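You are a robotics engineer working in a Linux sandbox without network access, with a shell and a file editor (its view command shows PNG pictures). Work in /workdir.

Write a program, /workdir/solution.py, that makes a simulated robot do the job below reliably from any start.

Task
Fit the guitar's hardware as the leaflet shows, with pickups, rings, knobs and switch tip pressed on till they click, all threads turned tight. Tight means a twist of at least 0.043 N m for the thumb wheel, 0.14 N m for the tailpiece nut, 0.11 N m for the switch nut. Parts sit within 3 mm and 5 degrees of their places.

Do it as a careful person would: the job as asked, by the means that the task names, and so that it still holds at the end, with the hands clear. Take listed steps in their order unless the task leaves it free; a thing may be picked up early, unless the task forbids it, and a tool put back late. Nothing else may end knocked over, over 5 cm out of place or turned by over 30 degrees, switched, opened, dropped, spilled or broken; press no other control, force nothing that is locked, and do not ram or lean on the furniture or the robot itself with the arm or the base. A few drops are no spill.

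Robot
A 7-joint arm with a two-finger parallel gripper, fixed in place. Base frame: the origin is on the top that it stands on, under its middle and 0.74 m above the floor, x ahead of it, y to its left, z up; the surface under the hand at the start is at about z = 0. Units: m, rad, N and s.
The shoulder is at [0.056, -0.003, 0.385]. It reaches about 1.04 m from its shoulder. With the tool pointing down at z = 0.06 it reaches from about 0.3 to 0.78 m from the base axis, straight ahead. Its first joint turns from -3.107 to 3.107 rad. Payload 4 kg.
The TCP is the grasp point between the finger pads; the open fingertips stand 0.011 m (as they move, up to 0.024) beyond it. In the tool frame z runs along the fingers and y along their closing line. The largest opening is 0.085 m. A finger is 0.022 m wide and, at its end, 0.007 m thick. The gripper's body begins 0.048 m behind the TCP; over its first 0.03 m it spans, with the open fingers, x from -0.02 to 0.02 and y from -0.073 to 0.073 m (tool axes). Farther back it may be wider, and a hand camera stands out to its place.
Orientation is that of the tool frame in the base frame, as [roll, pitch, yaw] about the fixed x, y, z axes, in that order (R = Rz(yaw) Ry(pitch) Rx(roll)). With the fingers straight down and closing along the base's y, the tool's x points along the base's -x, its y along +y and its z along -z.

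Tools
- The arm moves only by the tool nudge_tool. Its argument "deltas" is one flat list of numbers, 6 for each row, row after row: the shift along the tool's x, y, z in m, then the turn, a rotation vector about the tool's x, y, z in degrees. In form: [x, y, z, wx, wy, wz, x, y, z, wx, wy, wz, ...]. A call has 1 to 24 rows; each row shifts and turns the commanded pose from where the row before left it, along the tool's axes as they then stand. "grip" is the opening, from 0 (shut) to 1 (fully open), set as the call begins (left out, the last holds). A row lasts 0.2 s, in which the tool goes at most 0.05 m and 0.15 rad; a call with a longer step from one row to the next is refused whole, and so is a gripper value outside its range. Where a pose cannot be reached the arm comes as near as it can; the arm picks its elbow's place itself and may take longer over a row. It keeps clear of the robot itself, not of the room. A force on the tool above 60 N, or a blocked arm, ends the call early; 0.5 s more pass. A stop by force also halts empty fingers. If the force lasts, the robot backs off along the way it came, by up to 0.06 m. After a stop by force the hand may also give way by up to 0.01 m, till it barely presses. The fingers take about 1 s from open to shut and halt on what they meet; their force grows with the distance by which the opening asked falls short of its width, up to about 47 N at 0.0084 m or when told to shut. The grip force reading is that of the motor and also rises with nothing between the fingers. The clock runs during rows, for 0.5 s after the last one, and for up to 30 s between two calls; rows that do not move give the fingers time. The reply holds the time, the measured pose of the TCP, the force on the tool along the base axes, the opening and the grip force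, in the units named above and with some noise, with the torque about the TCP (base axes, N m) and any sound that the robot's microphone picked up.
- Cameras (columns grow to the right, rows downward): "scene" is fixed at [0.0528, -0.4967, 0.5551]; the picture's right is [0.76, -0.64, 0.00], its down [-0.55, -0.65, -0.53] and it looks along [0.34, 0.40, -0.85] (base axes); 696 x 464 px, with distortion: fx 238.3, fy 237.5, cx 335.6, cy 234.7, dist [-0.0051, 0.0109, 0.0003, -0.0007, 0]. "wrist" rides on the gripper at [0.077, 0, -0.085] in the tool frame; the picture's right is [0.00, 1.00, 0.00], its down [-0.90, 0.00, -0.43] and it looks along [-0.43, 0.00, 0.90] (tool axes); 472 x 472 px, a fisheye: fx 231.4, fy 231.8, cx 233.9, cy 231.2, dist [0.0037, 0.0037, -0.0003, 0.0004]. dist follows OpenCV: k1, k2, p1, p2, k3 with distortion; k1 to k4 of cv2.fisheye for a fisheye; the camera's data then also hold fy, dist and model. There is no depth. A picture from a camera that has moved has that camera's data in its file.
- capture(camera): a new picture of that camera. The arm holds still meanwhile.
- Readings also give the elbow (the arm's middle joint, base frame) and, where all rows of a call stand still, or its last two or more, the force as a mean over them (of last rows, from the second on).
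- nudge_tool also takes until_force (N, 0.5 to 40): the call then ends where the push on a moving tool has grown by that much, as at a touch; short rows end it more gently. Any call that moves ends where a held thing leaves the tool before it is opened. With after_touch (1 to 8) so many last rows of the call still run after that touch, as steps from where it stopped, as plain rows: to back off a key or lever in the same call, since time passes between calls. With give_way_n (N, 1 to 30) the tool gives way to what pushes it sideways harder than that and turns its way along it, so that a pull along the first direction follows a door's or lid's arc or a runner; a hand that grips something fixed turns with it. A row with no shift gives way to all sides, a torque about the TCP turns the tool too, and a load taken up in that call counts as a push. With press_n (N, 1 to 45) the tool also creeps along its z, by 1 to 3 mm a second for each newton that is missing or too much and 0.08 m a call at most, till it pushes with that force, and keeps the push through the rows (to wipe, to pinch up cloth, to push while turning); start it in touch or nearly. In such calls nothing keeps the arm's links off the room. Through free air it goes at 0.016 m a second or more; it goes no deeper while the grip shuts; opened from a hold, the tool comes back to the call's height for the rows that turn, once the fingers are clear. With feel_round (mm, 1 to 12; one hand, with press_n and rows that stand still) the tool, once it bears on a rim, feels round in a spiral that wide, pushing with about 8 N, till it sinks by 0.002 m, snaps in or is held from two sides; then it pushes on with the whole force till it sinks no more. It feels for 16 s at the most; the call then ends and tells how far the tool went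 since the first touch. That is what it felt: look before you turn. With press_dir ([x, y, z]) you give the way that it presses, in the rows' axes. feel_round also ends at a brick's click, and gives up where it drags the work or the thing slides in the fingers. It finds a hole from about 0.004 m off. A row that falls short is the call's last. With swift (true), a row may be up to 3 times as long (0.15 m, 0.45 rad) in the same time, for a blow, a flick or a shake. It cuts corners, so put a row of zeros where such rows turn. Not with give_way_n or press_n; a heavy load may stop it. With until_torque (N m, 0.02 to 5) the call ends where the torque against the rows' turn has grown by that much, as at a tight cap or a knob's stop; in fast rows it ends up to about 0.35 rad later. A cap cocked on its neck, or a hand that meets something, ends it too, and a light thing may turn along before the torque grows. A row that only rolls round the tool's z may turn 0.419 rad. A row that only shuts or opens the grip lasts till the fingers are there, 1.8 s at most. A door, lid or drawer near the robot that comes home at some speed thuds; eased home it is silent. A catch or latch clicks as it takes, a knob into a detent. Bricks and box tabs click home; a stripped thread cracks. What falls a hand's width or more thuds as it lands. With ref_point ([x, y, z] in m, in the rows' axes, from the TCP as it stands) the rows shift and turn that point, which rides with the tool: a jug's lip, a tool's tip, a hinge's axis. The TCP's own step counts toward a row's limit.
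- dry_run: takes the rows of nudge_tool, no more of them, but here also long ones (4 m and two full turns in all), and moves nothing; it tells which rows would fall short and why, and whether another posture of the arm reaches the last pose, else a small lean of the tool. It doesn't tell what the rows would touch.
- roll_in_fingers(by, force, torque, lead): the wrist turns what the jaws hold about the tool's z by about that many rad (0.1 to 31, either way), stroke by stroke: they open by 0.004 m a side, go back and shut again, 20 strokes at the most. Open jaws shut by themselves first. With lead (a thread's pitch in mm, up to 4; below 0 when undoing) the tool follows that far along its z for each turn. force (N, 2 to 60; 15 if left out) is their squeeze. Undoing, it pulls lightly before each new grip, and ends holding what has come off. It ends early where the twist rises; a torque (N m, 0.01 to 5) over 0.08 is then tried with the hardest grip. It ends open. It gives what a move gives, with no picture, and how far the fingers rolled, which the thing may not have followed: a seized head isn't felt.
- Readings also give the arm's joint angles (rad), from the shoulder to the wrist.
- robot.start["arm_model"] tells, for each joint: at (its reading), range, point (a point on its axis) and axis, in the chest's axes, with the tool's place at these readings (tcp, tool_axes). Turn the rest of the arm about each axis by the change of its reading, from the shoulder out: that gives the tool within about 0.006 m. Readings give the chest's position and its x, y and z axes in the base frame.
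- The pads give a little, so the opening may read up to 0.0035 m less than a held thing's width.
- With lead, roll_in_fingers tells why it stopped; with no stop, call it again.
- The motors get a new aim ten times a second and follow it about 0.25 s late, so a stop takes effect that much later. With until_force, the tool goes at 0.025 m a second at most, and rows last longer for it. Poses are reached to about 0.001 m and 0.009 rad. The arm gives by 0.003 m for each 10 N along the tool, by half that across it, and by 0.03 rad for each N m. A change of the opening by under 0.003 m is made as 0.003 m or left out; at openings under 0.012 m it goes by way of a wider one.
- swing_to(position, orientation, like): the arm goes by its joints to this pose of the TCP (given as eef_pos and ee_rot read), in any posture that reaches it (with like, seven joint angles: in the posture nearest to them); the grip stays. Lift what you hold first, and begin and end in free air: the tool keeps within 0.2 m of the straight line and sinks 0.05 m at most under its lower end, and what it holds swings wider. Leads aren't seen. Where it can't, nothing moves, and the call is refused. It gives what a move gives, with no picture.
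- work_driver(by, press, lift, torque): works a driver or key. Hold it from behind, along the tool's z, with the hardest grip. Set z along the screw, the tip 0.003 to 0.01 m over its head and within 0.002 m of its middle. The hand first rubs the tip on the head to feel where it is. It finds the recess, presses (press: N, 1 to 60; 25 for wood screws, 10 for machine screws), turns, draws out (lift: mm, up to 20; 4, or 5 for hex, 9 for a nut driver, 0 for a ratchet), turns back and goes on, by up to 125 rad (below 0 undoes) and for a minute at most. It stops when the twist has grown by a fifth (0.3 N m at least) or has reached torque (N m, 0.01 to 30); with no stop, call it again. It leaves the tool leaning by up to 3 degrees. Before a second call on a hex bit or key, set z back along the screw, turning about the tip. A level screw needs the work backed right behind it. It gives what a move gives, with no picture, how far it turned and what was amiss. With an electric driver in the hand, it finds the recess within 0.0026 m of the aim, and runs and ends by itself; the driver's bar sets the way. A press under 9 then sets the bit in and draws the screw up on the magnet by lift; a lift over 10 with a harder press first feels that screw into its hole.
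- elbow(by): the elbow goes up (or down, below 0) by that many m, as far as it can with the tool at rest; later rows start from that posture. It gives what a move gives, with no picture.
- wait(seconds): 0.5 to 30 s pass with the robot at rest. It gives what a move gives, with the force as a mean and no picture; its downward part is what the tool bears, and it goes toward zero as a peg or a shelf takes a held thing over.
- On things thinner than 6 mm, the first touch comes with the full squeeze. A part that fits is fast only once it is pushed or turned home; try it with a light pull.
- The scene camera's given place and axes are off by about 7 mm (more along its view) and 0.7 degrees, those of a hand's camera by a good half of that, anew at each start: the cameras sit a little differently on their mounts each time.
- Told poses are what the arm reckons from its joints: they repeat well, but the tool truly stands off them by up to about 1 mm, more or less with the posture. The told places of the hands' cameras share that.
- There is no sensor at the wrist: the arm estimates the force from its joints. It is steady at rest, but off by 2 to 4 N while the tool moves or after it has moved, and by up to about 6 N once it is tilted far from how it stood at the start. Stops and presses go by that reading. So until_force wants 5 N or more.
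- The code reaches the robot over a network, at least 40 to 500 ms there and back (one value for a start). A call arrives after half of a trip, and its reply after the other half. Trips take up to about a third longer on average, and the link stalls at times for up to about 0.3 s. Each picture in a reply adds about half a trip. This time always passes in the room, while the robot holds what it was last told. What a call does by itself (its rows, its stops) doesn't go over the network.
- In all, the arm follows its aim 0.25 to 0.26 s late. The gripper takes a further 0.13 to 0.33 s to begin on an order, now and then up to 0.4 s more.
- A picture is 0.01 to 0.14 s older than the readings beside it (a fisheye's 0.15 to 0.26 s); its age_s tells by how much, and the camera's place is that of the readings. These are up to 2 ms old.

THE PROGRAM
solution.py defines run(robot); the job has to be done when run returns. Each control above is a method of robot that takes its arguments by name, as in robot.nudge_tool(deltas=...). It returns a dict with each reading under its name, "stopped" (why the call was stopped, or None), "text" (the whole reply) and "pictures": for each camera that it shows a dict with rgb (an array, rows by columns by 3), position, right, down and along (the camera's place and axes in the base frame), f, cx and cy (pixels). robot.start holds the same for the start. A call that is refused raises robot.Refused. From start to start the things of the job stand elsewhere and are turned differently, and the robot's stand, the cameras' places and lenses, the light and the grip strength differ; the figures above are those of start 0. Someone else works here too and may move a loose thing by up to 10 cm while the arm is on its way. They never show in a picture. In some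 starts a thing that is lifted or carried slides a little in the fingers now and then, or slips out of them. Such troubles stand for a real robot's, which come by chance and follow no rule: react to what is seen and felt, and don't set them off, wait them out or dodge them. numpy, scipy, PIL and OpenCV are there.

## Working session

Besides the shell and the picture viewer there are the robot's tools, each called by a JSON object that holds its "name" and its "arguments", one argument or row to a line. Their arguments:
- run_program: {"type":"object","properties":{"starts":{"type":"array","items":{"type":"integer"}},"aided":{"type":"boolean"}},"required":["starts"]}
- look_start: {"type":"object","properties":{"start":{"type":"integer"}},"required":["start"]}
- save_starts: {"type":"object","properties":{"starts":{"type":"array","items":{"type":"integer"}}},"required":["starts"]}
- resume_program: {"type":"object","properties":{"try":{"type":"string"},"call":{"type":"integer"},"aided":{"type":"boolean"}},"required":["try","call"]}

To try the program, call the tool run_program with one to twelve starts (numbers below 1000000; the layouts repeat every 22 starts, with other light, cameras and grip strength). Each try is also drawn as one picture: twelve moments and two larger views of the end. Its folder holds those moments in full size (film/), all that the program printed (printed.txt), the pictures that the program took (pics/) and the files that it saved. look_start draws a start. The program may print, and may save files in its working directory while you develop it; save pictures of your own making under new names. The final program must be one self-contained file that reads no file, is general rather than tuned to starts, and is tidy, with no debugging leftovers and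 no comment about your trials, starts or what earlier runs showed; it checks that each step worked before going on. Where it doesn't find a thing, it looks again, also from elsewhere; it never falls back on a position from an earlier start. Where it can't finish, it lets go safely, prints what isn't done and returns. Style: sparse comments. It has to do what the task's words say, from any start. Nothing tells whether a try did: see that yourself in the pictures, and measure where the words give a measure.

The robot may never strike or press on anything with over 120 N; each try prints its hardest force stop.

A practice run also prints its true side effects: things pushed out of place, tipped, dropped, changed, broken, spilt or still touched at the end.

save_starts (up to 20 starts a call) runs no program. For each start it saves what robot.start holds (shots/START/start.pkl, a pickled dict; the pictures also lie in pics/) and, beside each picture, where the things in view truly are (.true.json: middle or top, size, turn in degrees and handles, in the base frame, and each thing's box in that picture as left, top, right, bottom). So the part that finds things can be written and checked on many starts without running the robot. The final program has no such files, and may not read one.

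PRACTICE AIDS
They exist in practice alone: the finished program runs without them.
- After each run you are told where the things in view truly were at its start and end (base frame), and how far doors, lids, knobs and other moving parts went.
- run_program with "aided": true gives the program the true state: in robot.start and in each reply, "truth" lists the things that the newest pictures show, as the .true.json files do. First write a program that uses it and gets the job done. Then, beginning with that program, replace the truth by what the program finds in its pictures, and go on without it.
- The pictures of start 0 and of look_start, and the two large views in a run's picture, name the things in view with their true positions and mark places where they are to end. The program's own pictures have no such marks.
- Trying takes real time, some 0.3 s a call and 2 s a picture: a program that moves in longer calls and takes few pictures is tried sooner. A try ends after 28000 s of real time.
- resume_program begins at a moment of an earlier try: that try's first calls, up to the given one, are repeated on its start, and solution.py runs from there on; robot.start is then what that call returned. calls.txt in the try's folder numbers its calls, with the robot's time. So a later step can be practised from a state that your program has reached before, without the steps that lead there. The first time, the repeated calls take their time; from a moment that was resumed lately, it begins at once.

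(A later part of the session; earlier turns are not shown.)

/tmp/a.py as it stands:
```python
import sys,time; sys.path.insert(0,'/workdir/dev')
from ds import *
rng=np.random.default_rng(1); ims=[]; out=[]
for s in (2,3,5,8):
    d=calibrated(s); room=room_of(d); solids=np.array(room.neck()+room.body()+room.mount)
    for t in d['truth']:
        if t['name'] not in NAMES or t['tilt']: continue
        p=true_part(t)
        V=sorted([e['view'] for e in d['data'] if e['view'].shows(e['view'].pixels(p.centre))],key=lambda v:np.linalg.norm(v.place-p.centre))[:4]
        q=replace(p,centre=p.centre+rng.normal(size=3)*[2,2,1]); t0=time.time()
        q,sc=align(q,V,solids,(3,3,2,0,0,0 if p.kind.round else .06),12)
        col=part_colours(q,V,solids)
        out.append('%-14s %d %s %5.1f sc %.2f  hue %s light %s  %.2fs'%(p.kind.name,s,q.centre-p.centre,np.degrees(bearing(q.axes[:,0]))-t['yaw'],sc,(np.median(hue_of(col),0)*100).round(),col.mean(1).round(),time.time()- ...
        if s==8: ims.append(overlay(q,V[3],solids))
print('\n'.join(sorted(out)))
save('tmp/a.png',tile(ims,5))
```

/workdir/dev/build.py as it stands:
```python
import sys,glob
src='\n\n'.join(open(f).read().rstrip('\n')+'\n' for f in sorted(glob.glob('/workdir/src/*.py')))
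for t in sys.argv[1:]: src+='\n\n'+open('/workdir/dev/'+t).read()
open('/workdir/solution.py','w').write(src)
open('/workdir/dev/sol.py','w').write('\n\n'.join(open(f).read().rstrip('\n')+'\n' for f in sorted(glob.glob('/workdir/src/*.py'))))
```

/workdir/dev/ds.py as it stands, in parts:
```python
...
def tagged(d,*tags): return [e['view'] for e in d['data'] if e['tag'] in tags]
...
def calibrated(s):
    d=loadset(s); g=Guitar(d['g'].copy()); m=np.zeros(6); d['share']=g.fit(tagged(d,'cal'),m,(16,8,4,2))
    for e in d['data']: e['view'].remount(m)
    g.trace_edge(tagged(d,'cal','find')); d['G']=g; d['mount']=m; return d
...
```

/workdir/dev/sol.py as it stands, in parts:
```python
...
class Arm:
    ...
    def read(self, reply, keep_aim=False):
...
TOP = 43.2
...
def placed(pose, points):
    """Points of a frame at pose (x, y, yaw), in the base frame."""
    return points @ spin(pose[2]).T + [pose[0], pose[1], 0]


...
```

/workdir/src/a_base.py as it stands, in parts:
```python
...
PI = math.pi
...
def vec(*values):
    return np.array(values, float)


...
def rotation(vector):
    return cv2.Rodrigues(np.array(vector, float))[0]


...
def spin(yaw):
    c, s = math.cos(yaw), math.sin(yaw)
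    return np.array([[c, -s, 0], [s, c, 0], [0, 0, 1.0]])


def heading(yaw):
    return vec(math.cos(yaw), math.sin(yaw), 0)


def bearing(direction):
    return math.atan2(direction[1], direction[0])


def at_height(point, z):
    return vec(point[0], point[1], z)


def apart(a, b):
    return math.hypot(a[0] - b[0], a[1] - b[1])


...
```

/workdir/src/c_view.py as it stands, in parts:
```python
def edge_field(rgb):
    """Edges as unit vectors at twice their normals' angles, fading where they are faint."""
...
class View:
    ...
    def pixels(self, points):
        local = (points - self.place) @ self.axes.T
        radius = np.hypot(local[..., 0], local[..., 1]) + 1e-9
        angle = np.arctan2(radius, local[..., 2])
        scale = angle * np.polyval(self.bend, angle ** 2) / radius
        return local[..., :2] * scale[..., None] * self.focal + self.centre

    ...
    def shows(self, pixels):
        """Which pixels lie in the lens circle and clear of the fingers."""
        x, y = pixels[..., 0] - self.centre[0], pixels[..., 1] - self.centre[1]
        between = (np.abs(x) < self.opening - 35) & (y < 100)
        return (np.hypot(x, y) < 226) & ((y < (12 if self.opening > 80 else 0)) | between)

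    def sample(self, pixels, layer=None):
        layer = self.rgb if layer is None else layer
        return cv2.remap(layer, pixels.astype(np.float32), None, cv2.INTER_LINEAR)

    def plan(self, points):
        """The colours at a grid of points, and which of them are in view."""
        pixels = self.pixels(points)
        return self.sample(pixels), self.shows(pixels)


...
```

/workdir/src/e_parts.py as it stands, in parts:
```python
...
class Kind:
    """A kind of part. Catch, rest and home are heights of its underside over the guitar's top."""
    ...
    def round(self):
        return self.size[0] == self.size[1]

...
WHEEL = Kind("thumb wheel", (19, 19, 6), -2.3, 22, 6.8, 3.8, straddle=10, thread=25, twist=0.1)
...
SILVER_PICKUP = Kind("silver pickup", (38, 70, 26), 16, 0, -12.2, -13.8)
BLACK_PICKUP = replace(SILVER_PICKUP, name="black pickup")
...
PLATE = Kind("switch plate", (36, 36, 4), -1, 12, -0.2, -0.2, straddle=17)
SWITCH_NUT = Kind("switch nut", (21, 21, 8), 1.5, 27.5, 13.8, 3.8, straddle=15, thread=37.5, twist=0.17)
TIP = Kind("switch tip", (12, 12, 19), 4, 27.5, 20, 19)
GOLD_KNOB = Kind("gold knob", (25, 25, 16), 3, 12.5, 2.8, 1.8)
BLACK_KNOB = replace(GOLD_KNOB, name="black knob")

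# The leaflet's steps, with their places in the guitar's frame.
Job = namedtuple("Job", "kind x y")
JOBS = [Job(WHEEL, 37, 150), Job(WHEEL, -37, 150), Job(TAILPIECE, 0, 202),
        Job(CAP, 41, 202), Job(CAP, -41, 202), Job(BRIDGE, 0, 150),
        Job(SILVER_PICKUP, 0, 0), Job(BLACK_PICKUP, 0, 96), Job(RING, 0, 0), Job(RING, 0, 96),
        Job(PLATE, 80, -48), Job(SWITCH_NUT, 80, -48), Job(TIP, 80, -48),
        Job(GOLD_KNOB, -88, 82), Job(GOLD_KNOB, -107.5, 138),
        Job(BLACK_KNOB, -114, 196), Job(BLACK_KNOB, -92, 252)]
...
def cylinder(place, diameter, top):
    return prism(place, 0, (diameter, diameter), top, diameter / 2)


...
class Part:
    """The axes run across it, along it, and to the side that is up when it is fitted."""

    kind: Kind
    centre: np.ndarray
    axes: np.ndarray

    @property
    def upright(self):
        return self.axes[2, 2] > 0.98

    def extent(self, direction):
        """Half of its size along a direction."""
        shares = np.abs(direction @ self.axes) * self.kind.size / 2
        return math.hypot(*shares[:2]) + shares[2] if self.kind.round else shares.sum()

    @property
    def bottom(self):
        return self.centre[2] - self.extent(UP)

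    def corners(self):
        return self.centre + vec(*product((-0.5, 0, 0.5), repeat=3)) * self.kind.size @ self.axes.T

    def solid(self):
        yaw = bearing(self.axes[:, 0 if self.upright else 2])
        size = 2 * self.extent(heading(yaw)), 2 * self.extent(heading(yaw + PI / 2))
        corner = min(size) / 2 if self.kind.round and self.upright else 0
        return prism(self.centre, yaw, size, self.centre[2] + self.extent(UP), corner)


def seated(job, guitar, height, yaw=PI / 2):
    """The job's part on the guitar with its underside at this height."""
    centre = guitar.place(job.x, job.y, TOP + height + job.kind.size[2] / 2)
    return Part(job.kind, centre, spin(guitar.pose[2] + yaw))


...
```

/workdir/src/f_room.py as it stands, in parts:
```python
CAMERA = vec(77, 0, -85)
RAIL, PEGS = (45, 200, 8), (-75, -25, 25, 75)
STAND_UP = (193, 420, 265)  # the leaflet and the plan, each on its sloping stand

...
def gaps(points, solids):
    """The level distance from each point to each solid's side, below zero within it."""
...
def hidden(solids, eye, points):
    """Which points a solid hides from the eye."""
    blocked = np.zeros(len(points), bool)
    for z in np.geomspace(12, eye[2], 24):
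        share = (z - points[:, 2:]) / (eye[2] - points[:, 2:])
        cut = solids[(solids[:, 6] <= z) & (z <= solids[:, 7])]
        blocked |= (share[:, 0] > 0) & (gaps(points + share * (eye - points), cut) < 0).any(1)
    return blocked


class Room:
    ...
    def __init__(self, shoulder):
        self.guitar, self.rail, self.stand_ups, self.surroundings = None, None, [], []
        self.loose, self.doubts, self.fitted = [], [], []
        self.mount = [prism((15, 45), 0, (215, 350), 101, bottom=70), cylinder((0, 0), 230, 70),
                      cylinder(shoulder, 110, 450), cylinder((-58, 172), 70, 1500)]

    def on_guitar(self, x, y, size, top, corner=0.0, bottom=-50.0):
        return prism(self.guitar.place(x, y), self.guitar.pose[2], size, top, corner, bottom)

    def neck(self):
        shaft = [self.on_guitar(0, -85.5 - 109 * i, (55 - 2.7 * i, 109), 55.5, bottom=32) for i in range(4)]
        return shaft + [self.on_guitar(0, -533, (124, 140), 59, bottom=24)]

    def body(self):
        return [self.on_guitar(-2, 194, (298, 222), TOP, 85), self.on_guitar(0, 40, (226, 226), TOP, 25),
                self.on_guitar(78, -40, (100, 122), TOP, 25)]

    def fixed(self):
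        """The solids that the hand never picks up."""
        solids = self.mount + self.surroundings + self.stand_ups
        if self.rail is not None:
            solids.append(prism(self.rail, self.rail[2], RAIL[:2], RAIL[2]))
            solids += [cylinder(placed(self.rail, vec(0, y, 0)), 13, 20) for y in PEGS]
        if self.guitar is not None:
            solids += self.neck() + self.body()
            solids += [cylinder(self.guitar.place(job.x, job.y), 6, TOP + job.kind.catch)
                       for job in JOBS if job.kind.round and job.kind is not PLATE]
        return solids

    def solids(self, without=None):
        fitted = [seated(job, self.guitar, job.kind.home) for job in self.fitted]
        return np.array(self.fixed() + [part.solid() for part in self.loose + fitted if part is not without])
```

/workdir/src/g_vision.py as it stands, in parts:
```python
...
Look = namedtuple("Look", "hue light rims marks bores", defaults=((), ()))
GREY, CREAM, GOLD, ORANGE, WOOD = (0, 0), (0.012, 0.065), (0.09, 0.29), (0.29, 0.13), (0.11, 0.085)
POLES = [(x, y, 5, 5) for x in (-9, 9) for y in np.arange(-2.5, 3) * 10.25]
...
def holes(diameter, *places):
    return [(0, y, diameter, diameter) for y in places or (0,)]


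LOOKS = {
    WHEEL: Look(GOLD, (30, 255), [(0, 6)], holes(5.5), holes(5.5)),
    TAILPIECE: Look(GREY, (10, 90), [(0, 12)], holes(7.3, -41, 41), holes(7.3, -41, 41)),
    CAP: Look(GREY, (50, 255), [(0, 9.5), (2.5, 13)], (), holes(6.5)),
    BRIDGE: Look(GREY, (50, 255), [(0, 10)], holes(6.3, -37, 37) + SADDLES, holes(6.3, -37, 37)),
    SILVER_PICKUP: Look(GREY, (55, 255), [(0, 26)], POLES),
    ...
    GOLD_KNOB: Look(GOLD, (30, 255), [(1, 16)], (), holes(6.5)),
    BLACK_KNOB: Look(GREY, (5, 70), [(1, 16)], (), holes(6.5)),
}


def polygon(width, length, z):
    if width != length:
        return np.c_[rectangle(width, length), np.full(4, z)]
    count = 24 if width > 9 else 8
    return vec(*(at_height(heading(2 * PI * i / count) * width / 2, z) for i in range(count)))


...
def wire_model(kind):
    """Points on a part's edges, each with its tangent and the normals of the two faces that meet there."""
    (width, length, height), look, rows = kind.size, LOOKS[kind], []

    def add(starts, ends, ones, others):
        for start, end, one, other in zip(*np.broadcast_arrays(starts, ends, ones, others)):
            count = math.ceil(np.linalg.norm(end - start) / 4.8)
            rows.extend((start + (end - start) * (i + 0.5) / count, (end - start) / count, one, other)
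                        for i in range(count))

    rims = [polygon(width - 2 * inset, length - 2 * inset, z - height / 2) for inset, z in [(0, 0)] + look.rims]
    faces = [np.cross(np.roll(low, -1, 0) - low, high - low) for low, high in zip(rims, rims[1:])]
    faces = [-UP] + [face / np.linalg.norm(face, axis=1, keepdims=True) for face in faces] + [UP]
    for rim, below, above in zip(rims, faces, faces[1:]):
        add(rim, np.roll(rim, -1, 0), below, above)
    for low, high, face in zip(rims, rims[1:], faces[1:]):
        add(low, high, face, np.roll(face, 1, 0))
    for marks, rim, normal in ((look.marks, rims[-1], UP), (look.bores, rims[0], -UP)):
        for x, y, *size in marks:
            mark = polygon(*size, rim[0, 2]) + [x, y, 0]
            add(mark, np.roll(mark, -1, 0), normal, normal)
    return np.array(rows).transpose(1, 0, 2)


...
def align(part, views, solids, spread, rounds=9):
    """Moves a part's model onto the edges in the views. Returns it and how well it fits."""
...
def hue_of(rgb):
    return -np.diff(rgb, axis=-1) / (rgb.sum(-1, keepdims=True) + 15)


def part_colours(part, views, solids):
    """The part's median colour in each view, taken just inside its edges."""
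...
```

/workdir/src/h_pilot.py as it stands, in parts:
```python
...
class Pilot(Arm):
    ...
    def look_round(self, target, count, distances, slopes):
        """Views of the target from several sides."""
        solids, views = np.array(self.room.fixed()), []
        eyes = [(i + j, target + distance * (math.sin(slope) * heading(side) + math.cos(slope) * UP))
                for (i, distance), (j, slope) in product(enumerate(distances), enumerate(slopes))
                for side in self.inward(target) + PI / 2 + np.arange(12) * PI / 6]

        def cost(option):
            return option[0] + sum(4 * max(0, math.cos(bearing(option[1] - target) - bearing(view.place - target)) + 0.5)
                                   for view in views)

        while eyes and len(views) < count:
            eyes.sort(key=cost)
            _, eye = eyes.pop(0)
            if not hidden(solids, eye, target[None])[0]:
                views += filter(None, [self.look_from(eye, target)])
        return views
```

View /workdir/tmp/a.png

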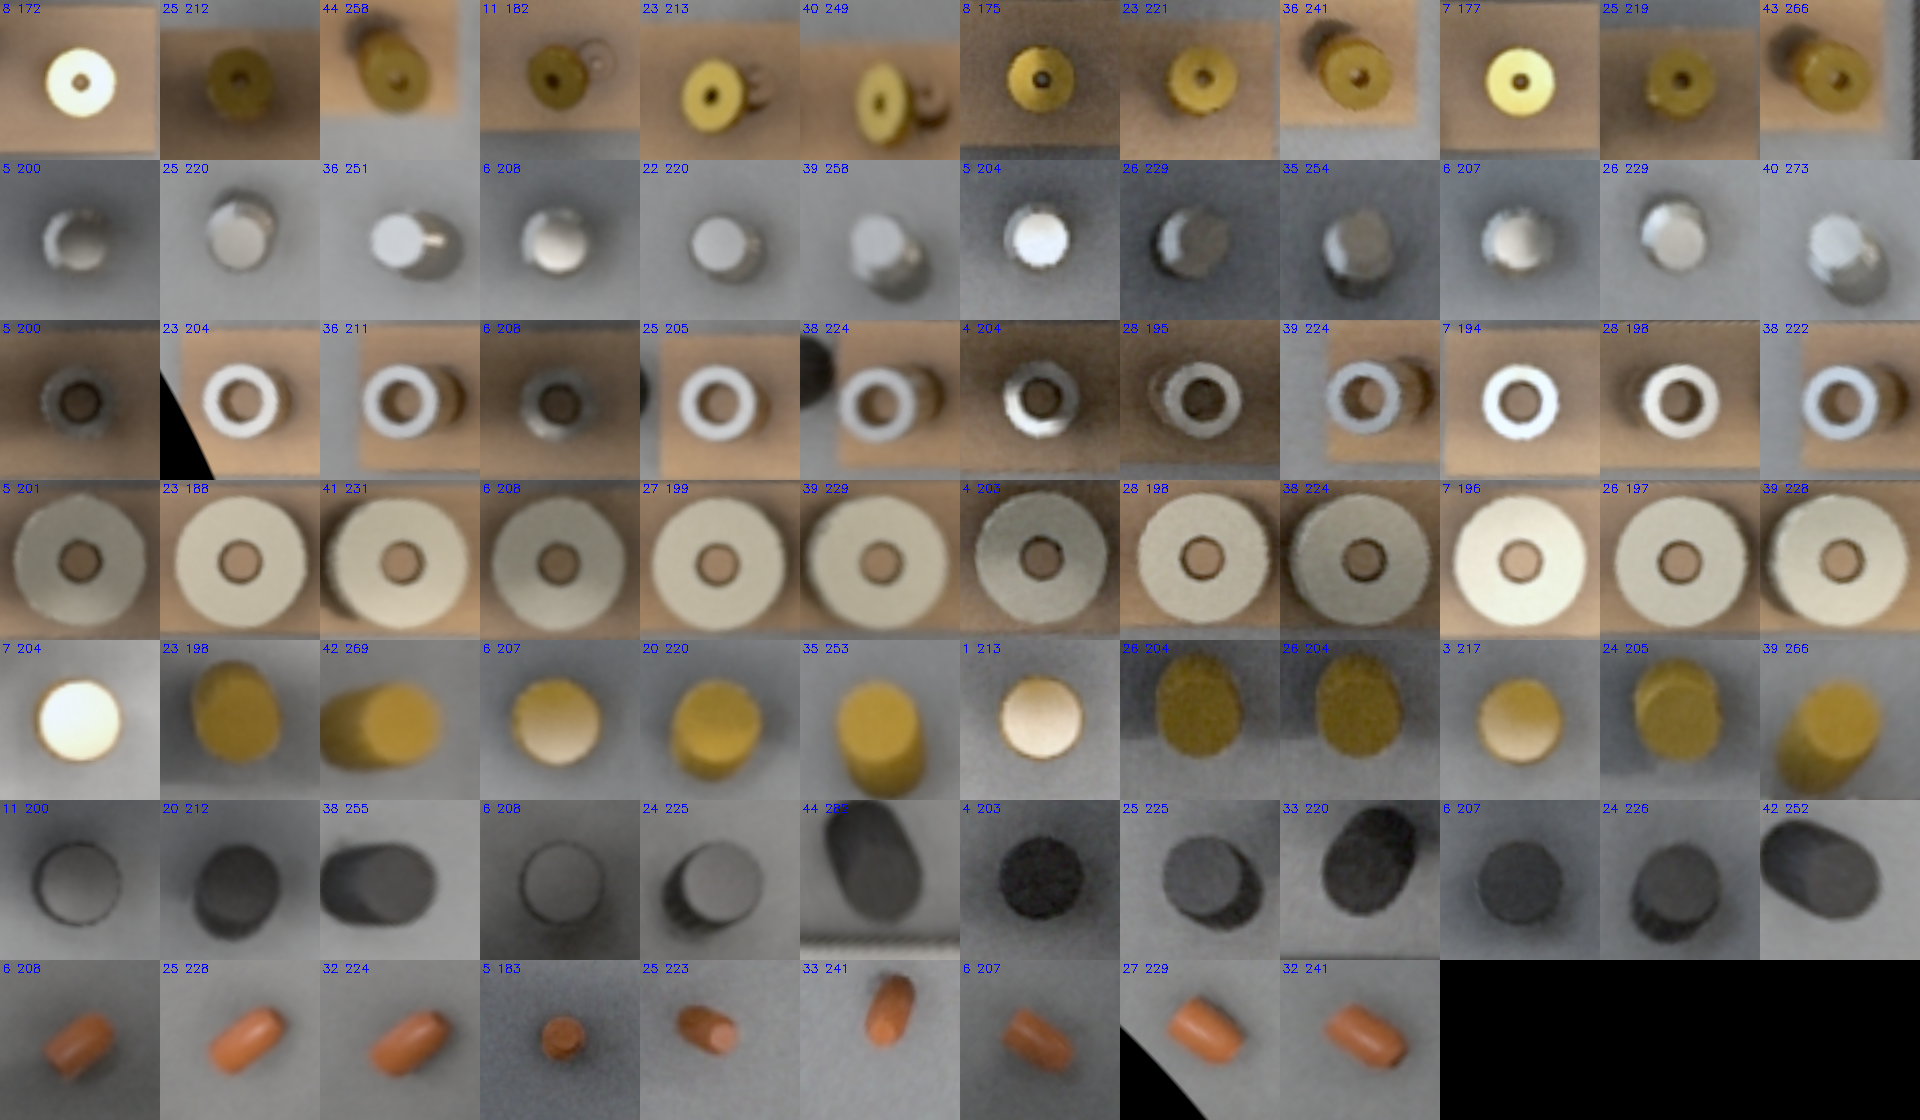

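```bash
cd /workdir; python - <<'EOF'
s=open('/workdir/src/g_vision.py').read()
s=s.replace("def polygon(width, length, z):","def polygon(width, length, z, count=24):").replace("    count = 24 if width > 9 else 8\n","").replace("polygon(*size, rim[0, 2])","polygon(*size, rim[0, 2], 12)")
open('/workdir/src/g_vision.py','w').write(s)
EOF
python dev/build.py; python /tmp/a.py
```

```text
black knob     2 [ 0.53 -0.21  0.95]   0.0 sc 0.70  hue [1. 0.] light [11. 63. 80. 19.]  0.11s
black knob     2 [1.   0.25 0.15]   0.0 sc 0.67  hue [1. 1.] light [57. 24. 50. 31.]  0.07s
black knob     3 [ 1.43 -0.47  1.08]   0.0 sc 0.64  hue [1. 0.] light [43. 16. 95. 51.]  0.10s
black knob     3 [0.52 0.58 2.17]   0.0 sc 0.63  hue [1. 1.] light [64. 47. 34. 39.]  0.08s
black knob     5 [-0.74  0.51  1.51]   0.0 sc 0.63  hue [ 1. -0.] light [ 13.  82.  20. 115.]  0.06s
black knob     5 [-0.97  1.22 -1.39]   0.0 sc 0.62  hue [ 1. -0.] light [88. 29. 32. 34.]  0.06s
black knob     8 [-4.45 -2.11  0.76]   0.0 sc 0.20  hue [nan nan] light []  0.05s
black knob     8 [0.62 0.22 0.58]   0.0 sc 0.70  hue [-0. -0.] light [28. 81. 75. 34.]  0.06s
bridge         2 [ 0.03 -0.1  -0.  ]  -0.6 sc 0.54  hue [1. 1.] light [235. 149. 147.  78.]  0.19s
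bridge         3 [ 0.22  0.19 -1.02]   0.2 sc 0.51  hue [1. 2.] light [ 88. 102. 218. 106.]  0.16s
bridge         5 [-0.53  0.86 -1.26]  -0.2 sc 0.53  hue [1. 1.] light [195. 185. 120. 183.]  0.16s
bridge         8 [ 0.35  0.31 -1.74]   0.0 sc 0.61  hue [0. 2.] light [135. 225. 112. 122.]  0.16s
gold knob      2 [ 0.29 -0.56 -0.35]   0.0 sc 0.55  hue [10. 18.] light [ 58.  49. 231. 130.]  0.09s
gold knob      2 [-0.21 -0.52 -0.42]  -0.0 sc 0.66  hue [12. 22.] light [ 48. 122. 166.  61.]  0.09s
gold knob      3 [ 0.45 -0.34  0.57]  -0.0 sc 0.63  hue [12. 22.] light [ 59. 104.  60. 135.]  0.08s
gold knob      3 [ 0.47 -0.75  0.38]   0.0 sc 0.70  hue [10. 19.] light [104. 115.  79.  97.]  0.06s
gold knob      5 [-0.5   0.14 -0.91]   0.0 sc 0.53  hue [12. 24.] light [ 50.  41. 183.  59.]  0.06s
gold knob      5 [-1.38 -0.52 -0.83]   0.0 sc 0.68  hue [10. 20.] light [ 66.  88.  93. 105.]  0.09s
gold knob      8 [ 0.32 -0.04 -0.92]   0.0 sc 0.58  hue [ 9. 18.] light [ 61.  63. 137. 109.]  0.09s
gold knob      8 [-1.76 -1.96 -3.43]   0.0 sc 0.26  hue [nan nan] light []  0.03s
pickup ring    2 [ 0.03 -0.09 -0.22]  -0.1 sc 0.79  hue [3. 5.] light [104. 105. 150. 119.]  0.10s
pickup ring    2 [-0.17 -0.22  0.07]  -0.4 sc 0.64  hue [3. 6.] light [ 83. 160.  83.]  0.10s
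pickup ring    3 [ 0.55 -0.35  1.29]   0.0 sc 0.60  hue [3. 5.] light [ 80.  96. 145.]  0.13s
pickup ring    3 [0.49 0.18 0.42]   0.1 sc 0.76  hue [3. 5.] light [107. 118. 127. 161.]  0.09s
pickup ring    5 [-0.7   0.22 -0.28]  -0.2 sc 0.76  hue [2. 5.] light [ 79. 107. 105. 173.]  0.14s
pickup ring    5 [-0.78  0.23  0.12]  -0.2 sc 0.76  hue [2. 5.] light [123.  86. 131. 104.]  0.09s
pickup ring    8 [ 0.17  0.19 -0.31]   0.0 sc 0.81  hue [2. 5.] light [106. 126. 114. 173.]  0.10s
pickup ring    8 [ 0.77 -0.35  0.17]  -0.1 sc 0.85  hue [1. 3.] light [137. 165. 141. 146.]  0.17s
silver pickup  2 [ 0.33 -0.43 -0.24]  -0.3 sc 0.75  hue [1. 1.] light [ 78.  34. 110.  61.]  0.22s
silver pickup  2 [ 0.65 -0.59 -0.58]  -0.3 sc 0.53  hue [1. 2.] light [196.  86. 197. 104.]  0.18s
silver pickup  3 [-0.47 -0.5   0.41]  -0.2 sc 0.53  hue [1. 2.] light [163.  87. 224. 102.]  0.16s
silver pickup  3 [-0.63 -0.78  0.18]  -0.3 sc 0.72  hue [1. 1.] light [46. 34. 44. 56.]  0.18s
silver pickup  5 [-0.23  0.68  0.87]  -0.4 sc 0.72  hue [1. 0.] light [60. 51. 41. 67.]  0.19s
silver pickup  5 [-0.76  1.04  0.12]   0.1 sc 0.50  hue [1. 2.] light [54. 75. 70. 76.]  0.14s
silver pickup  8 [ 0.15 -0.42  0.13]  -0.2 sc 0.78  hue [1. 1.] light [64. 44. 47. 70.]  0.19s
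silver pickup  8 [-0.09 -0.59  0.31]  -0.5 sc 0.55  hue [0. 1.] light [189. 112.  93. 204.]  0.15s
switch nut     2 [0.42 0.02 0.23]   0.0 sc 0.60  hue [1. 1.] light [156.  41. 236. 204.]  0.09s
switch nut     3 [ 0.93 -0.16  0.49]   0.0 sc 0.68  hue [-0. -0.] light [138. 251. 181. 235.]  0.04s
switch nut     5 [-0.48  0.46  0.25]   0.0 sc 0.65  hue [1. 2.] light [ 91. 224.  61.  80.]  0.09s
switch nut     8 [0.42 0.09 0.19]   0.0 sc 0.71  hue [-1. -0.] light [251. 193. 179. 247.]  0.06s
switch plate   2 [ 0.3  -0.22 -0.24]   0.0 sc 0.82  hue [2. 5.] light [158. 180.  91. 212.]  0.14s
switch plate   3 [ 0.8  -0.24  1.2 ]   0.0 sc 0.83  hue [2. 5.] light [165. 150. 189. 169.]  0.13s
switch plate   5 [-0.67  0.47  0.19]   0.0 sc 0.80  hue [2. 4.] light [144.  90. 162. 155.]  0.13s
switch plate   8 [0.43 0.03 0.39]   0.0 sc 0.84  hue [1. 4.] light [224. 163. 170. 124.]  0.13s
switch tip     5 [-1.32  0.74  0.67]   0.0 sc 0.62  hue [25. 12.] light [ 51. 146.  46. 100.]  0.05s
tailpiece      2 [-0.35 -0.7   0.78]   0.2 sc 0.65  hue [ 1. -1.] light [48. 55. 45. 30.]  0.17s
tailpiece      3 [0.78 0.42 0.4 ]   0.5 sc 0.64  hue [ 0. -1.] light [30. 38. 30. 41.]  0.14s
tailpiece      5 [-1.39 -0.33 -0.16]  -0.3 sc 0.65  hue [1. 1.] light [25. 16. 25. 28.]  0.12s
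tailpiece      8 [ 0.64  0.45 -0.6 ]   0.5 sc 0.58  hue [ 0. -1.] light [ 36.  91. 109.  40.]  0.10s
tailpiece nut  2 [ 0.49 -0.17  0.83]   0.0 sc 0.46  hue [2. 3.] light [117.  72.  52. 112.]  0.05s
tailpiece nut  2 [0.37 0.19 1.3 ]   0.0 sc 0.44  hue [1. 1.] light [ 64.  96.  69. 118.]  0.16s
tailpiece nut  3 [ 0.93 -0.07 -0.4 ]   0.0 sc 0.50  hue [0. 2.] light [ 84.  80.  80. 139.]  0.11s
tailpiece nut  3 [ 1.48 -0.09  2.24]   0.0 sc 0.44  hue [1. 2.] light [77. 70. 74. 85.]  0.05s
tailpiece nut  5 [-0.59  0.14 -0.57]   0.0 sc 0.44  hue [0. 1.] light [103.  67.  94.  75.]  0.13s
tailpiece nut  5 [-0.63  0.95 -0.35]   0.0 sc 0.46  hue [-0.  1.] light [112.  83.  99.  64.]  0.07s
tailpiece nut  8 [ 0.63 -0.19 -1.07]   0.0 sc 0.44  hue [-1.  0.] light [ 89. 147.  96. 138.]  0.07s
tailpiece nut  8 [ 0.79  0.32 -1.48]   0.0 sc 0.40  hue [-1.  1.] light [134. 163.  91. 103.]  0.07s
thumb wheel    2 [ 0.1  -0.26  0.09]   0.0 sc 0.60  hue [12. 23.] light [139.  54.  88.  47.]  0.04s
thumb wheel    2 [0.51 0.16 0.45]   0.0 sc 0.68  hue [ 5. 22.] light [234. 111. 195. 115.]  0.10s
thumb wheel    3 [ 0.64 -0.21  0.1 ]   0.0 sc 0.74  hue [10. 23.] light [121. 171. 151. 143.]  0.06s
thumb wheel    5 [-0.53  0.31 -0.27]   0.0 sc 0.57  hue [10. 23.] light [131.  58. 242. 110.]  0.04s
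thumb wheel    5 [-0.55  0.46 -0.22]   0.0 sc 0.53  hue [11. 26.] light [ 62. 105.  65.  56.]  0.11s
thumb wheel    8 [ 0.43  0.11 -0.03]   0.0 sc 0.63  hue [10. 23.] light [198. 124.  44.  80.]  0.09s
thumb wheel    8 [ 0.79  0.08 -0.75]   0.0 sc 0.63  hue [10. 24.] light [142.  42. 109. 231.]  0.05s
numpy/_core/fromnumeric.py:3860: RuntimeWarning: Mean of empty slice.
  return _methods._mean(a, axis=axis, dtype=dtype,
numpy/_core/_methods.py:136: RuntimeWarning: invalid value encountered in divide
  ret = um.true_divide(
```

View /workdir/tmp/a.png

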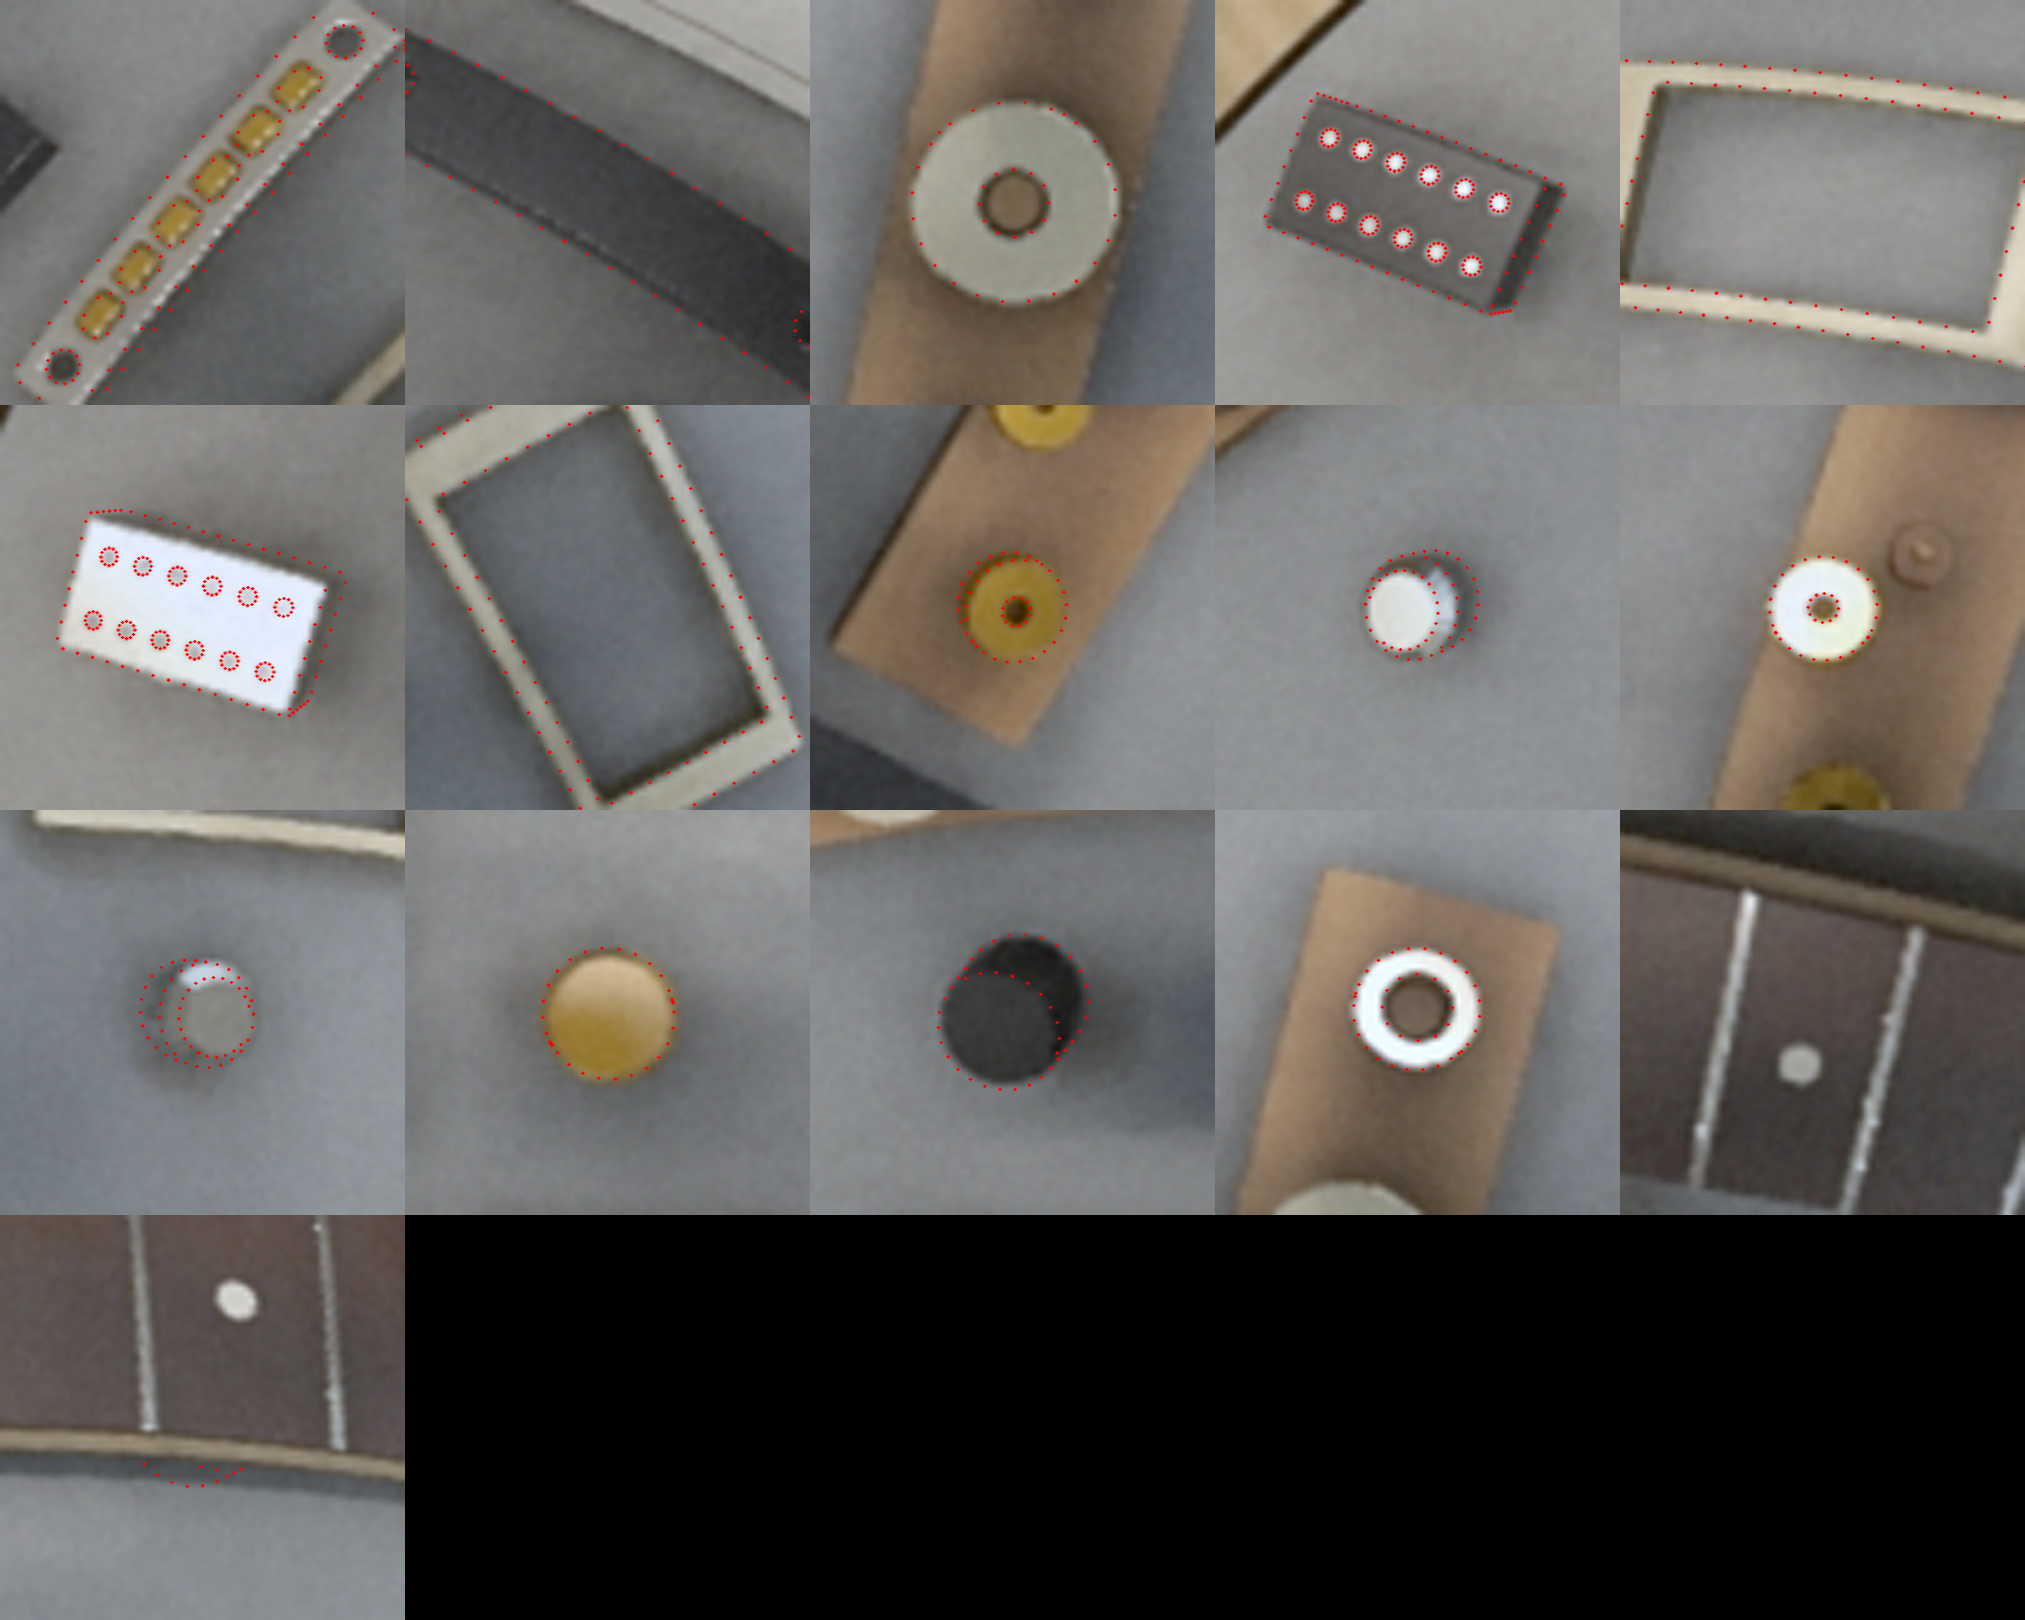

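```bash
cd /workdir; python - <<'EOF'
s=open('src/g_vision.py').read()
def rep(a,b):
    global s
    assert s.count(a)==1,(a,s.count(a)); s=s.replace(a,b)
rep("(0.012, 0.065), (0.09, 0.29), (0.29, 0.13), (0.11, 0.085)","(0.02, 0.05), (0.1, 0.22), (0.26, 0.12), (0.11, 0.08)")
rep("GREY, CREAM, GOLD, ORANGE, WOOD = (0, 0),","GREY, CREAM, GOLD, ORANGE, WOOD = (0.005, 0.01),")
rep("""    BLACK_KNOB: Look(GREY, (5, 70), [(1, 16)], (), holes(6.5)),
""","""    BLACK_KNOB: Look(GREY, (5, 70), [(1, 16)], (), holes(6.5)),
    RAIL: Look(WOOD, (40, 200), [(0, 8)]),
""")
s+='''

def colour_match(part, views, solids):
    """From 0 to 1, how well the colours suit the kind. Glare in a view or two does not count."""
    look, colours = LOOKS[part.kind], part_colours(part, views, solids)
    if not len(colours):
        return 0.0
    hue_gap = np.quantile(np.linalg.norm(hue_of(colours) - look.hue, axis=1), 0.3)
    light = np.quantile(colours.mean(1), 0.35)
    light_gap = math.log(np.clip(light, *look.light) / (light + 1e-3))
    return math.exp(-(hue_gap / (0.06 + 0.25 * math.hypot(*look.hue))) ** 2 - (light_gap / 0.5) ** 2)


def pickup_kind(part, views):
    """The poles are brighter than the black cover and darker than the silver one."""
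    poles = vec(*((x, y, 13) for x, y, _, _ in POLES))
    contrasts = []
    for view in views:
        on, off = (view.pixels(part.centre + points @ part.axes.T) for points in (poles, poles * [0.45, 1, 1]))
        contrasts += list(np.log((view.sample(on[None])[0].sum(1) + 9) / (view.sample(off[None])[0].sum(1) + 9))[view.shows(on)])
    return BLACK_PICKUP if np.sum(contrasts) > 0 else SILVER_PICKUP


def postures(part, supports):
    """Ways that a part may lie near a guess, with the spreads to try round each."""
    kind, yaw = part.kind, bearing(part.axes[:, 0])
    for support in supports:
        yield Part(kind, at_height(part.centre, support + kind.size[2] / 2), spin(yaw)), (
            2.5, 2.5, 0, 0, 0, 0 if kind.round else 5 / kind.size[1])
    if kind in (WHEEL, SWITCH_NUT) and len(supports) > 1:
        for side in np.arange(4) * PI / 2:
            yield Part(kind, at_height(part.centre, 15), rotation(0.45 * heading(side))), (2, 2, 1.5, 0.2, 0.2, 0)
    if kind is TIP:
        for side in np.arange(8) * PI / 4:
            yield Part(kind, at_height(part.centre, supports[-1] + 6), rotation(PI / 2 * heading(side))), (2.5, 2.5, 0, 0, 0, 0.25)


def recognise(guess, views, room):
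    """The part of the guess's kind that best explains the views near it."""
    solids, fits = room.screens(), []
    for part, spread in postures(guess, room.supports(guess.centre)):
        part, part.score = align(part, views, solids, spread)
        if spread[3]:
            part.score *= 0.93 if 0.7 < part.axes[2, 2] < 0.96 else 0
        fits.append(part)
    part = max(fits, key=lambda part: part.score)
    if part.kind in (SILVER_PICKUP, BLACK_PICKUP):
        part.kind = pickup_kind(part, views)
    part.score *= colour_match(part, views, solids)
    return part


def nearest_views(views, point, solids, count=5):
    views = [view for view in views if view.shows(view.pixels(point))]
    return sorted(views, key=lambda view: np.linalg.norm(view.place - point)
                  + 200 * hidden(solids, view.place, point[None])[0])[:count]


def layer(views, solids, points):
    """The edges and hues that the views agree on at a level grid of points."""
    edges, hues, count = 0, 0, 0.3
    for view in views:
        rgb, shown = view.plan(points)
        coarse = points[2::5, 2::5].reshape(-1, 3)
        near = np.linalg.norm(coarse - view.place, axis=1) < 1.65 * view.place[2]
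        near[near] = ~hidden(solids, view.place, coarse[near])
        near = cv2.resize(np.float32(near).reshape(points[2::5, 2::5].shape[:2]), shown.shape[::-1])
        weight = cv2.erode(near * shown, np.ones((3, 3)))[..., None]
        edges, hues, count = edges + weight * edge_field(rgb), hues + weight * hue_of(rgb), count + weight
    return edges / count, hues / count


def rim_scores(kind, yaw, edges, step):
    """How well the edges of a part's top match at each place of a layer."""
    points, tangents, _, others = wire_model(kind) @ spin(yaw).T
    half = math.ceil(math.hypot(*kind.size[:2]) / 2 / step) + 2
    kernel, top = np.zeros((2 * half + 1,) * 2, complex), others[:, 2] > 0.99
    run = tangents[top] @ [1, 1j, 0]
    for share in (-0.33, 0, 0.33):
        columns, rows = np.round((points[top] + share * tangents[top])[:, :2] / step + half).astype(int).T
        np.add.at(kernel, (rows, columns), -run ** 2 / np.abs(run) / np.abs(run).sum() / 3)
    return sum(cv2.filter2D(edges[..., i], -1, part, borderType=cv2.BORDER_CONSTANT)
               for i, part in enumerate((kernel.real, kernel.imag)))


def guesses(kind, layers, count):
    """The likeliest places and yaws of a kind; a layer is (points, yaw, step, edges, hues)."""
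    found = []
    for points, turn, step, edges, hues in layers:
        yaws = [0.0] if kind.round else np.arange(0, PI, 7 / kind.size[1])
        best, best_yaw = np.full(edges.shape[:2], -1.0), np.zeros(edges.shape[:2])
        for yaw in yaws:
            scores = rim_scores(kind, yaw, edges, step)
            best_yaw[scores > best] = yaw
            best = np.maximum(best, scores)
        if kind.round:
            gap = np.linalg.norm(cv2.GaussianBlur(hues, None, kind.size[0] / 4 / step) - LOOKS[kind].hue, axis=2)
            best = (best + 0.2 * (kind is TIP)) * np.exp(-(gap / (0.08 + 0.4 * math.hypot(*LOOKS[kind].hue))) ** 2)
        peaks = (best == cv2.dilate(best, np.ones((9, 9)))) & (best > 0.1)
        found += [Part(kind, place, spin(turn + yaw), score)
                  for place, yaw, score in zip(points[peaks], best_yaw[peaks], best[peaks])]
    return distinct(found, 10)[:count]


def distinct(parts, distance, known=()):
    """The best of the parts that lie together, the best first."""
    kept = list(known)
    for part in sorted(parts, key=lambda part: -part.score):
        if all(apart(part.centre, other.centre) > distance for other in kept):
            kept.append(part)
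    return kept[len(known):]


def find_parts(views, room, kinds, x_range, y_range, base=0.0):
    """The parts that lie on a level within a box of the guitar's frame."""
    solids, step, pose = room.screens(), 1.6, room.guitar.pose
    x, y = np.meshgrid(np.arange(*x_range, step), np.arange(*y_range, step))
    layers = []
    for z in (7, 14, 23):
        points = placed(pose, np.dstack([x, y, np.full_like(x, base + z)]))
        layers.append((points, pose[2], step, *layer(views, solids, points)))
    parts = []
    for kind in kinds:
        level = int(np.argmin(np.abs(vec(7, 14, 23) - kind.size[2])))
        for guess in guesses(kind, layers if kind.round else [layers[level]], 2 if kind is RAIL else 5):
            parts.append(recognise(guess, nearest_views(views, guess.centre, solids), room))
        if kind is RAIL:
            room.rail = max(parts, key=lambda part: part.score, default=None)
            parts = []
    return parts


def find_stand_ups(views, guitar):
    """The solids of the leaflet and the plan, by their white feet beyond the guitar."""
    depth, length, height = STAND_UP
    x, y = np.meshgrid(np.arange(150, 330, 1.5), np.arange(-640, 600, 5.0))
    steps = []
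    for view in views:
        rgb, shown = view.plan(placed(guitar.pose, np.dstack([x, y, 0 * x])))
        light = np.log(rgb.mean(2) + 10)
        steps.append(np.ma.array(np.roll(light, -2, 1) - np.roll(light, 2, 1), mask=~shown))
    steps = np.clip(np.ma.median(np.ma.stack(steps), 0).filled(0), 0, 0.35)
    feet = []
    for slope in np.arange(-0.2, 0.2, 0.005):
        along = ndimage.uniform_filter1d(cv2.remap(steps, np.float32((x + slope * y - 150) / 1.5 + 0),
                                                   np.float32((y + 640) / 5), cv2.INTER_LINEAR), length // 5, 0)
    return steps
'''
open('src/g_vision.py','w').write(s)
s=open('src/e_parts.py').read()
rep('''BLACK_KNOB = replace(GOLD_KNOB, name="black knob")
''','''BLACK_KNOB = replace(GOLD_KNOB, name="black knob")
RAIL = Kind("parts rail", (45, 200, 8), 0, 0, 0, 0)
''')
rep('''    axes: np.ndarray

''','''    axes: np.ndarray
    score: float = 1.0

''')
open('src/e_parts.py','w').write(s)
s=open('src/f_room.py').read()
rep("RAIL, PEGS = (45, 200, 8), (-75, -25, 25, 75)\n","")
a=s.index("    def fixed("); b=s.index("    def solids(")
s=s[:a]+'''    def screens(self):
        """The large solids, which may hide a part."""
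        return np.array(self.mount + self.stand_ups + self.neck() + self.body())

    def shelves(self):
        """The solids that a part may lie on."""
        solids = [self.on_guitar(0, 110, (335, 455), 3)] + self.body() + self.neck()
        if self.rail is not None:
            solids += [self.rail.solid()]
            solids += [cylinder(self.rail.centre + y * self.rail.axes[:, 1], 13, 16) for y in (-75, -25, 25, 75)]
        return solids

    def supports(self, place):
        """The heights at which a part at this place may lie, from low to high."""
        solids = np.array(self.shelves())
        depths = -gaps(at_height(place, 0)[None], solids)[0]
        floor = solids[(depths > 12) & (solids[:, 6] < 0), 7].max(initial=0)
        return sorted({floor, *solids[(depths > -4) & (solids[:, 7] > floor), 7]})

'''+'''    def solids(self, without=None):
        solids = self.mount + self.walls + self.stand_ups
        if self.guitar is not None:
            parts = self.loose + [seated(job, self.guitar, job.kind.home) for job in self.fitted]
            solids += self.shelves() + [part.solid() for part in parts if part is not without]
            solids += [cylinder(self.guitar.place(job.x, job.y), 6, TOP + job.kind.catch)
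                       for job in JOBS if job.kind.round and job.kind is not PLATE]
        return np.array(solids)
'''
s=s.replace("self.surroundings","self.walls")
rep('''    blocked = np.zeros(len(points), bool)
''','''    blocked = np.zeros(len(points), bool)
    if len(points):
        middle = points.mean(0)
        way = middle + np.linspace(0, 1, 8)[:, None] * (eye - middle)
        solids = solids[gaps(way, solids).min(0) < np.linalg.norm(points - middle, axis=1).max() + 25]
''')
rep('''        blocked |= (share[:, 0] > 0) & (gaps(points + share * (eye - points), cut) < 0).any(1)
''','''        if len(cut):
            blocked |= (share[:, 0] > 0) & (gaps(points + share * (eye - points), cut) < 0).any(1)
''')
rep('''        share = (z - points[:, 2:]) / (eye[2] - points[:, 2:])
        cut = solids[(solids[:, 6] <= z) & (z <= solids[:, 7])]
        if len(cut):
''','''        cut = solids[(solids[:, 6] <= z) & (z <= solids[:, 7])]
        if len(cut):
            share = (z - points[:, 2:]) / (eye[2] - points[:, 2:])
''')
open('src/f_room.py','w').write(s)
s=open('src/c_view.py').read()
rep("((y < (12 if self.opening > 80 else 0)) | between)","((y < 15) | between)")
open('src/c_view.py','w').write(s)
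EOF
sed -i 's/np.array(self.room.fixed())/self.room.screens()/' src/h_pilot.py
python dev/build.py; cat > /tmp/a.py <<'EOF'
import sys,time; sys.path.insert(0,'/workdir/dev')
from ds import *
ims=[]
for s in (2,3,5,8):
    d=calibrated(s); V=tagged(d,'survey','under')
    st=find_stand_ups(V,d['G']); ims.append(cv2.resize(st/.35*255,None,fx=2,fy=3,interpolation=0))
cv2.imwrite('tmp/a.png',np.hstack(ims))
EOF
python /tmp/a.py
```

```text
[ WARN:0@3.264] global loadsave.cpp:1063 imwrite_ Unsupported depth image for selected encoder is fallbacked to CV_8U.
```

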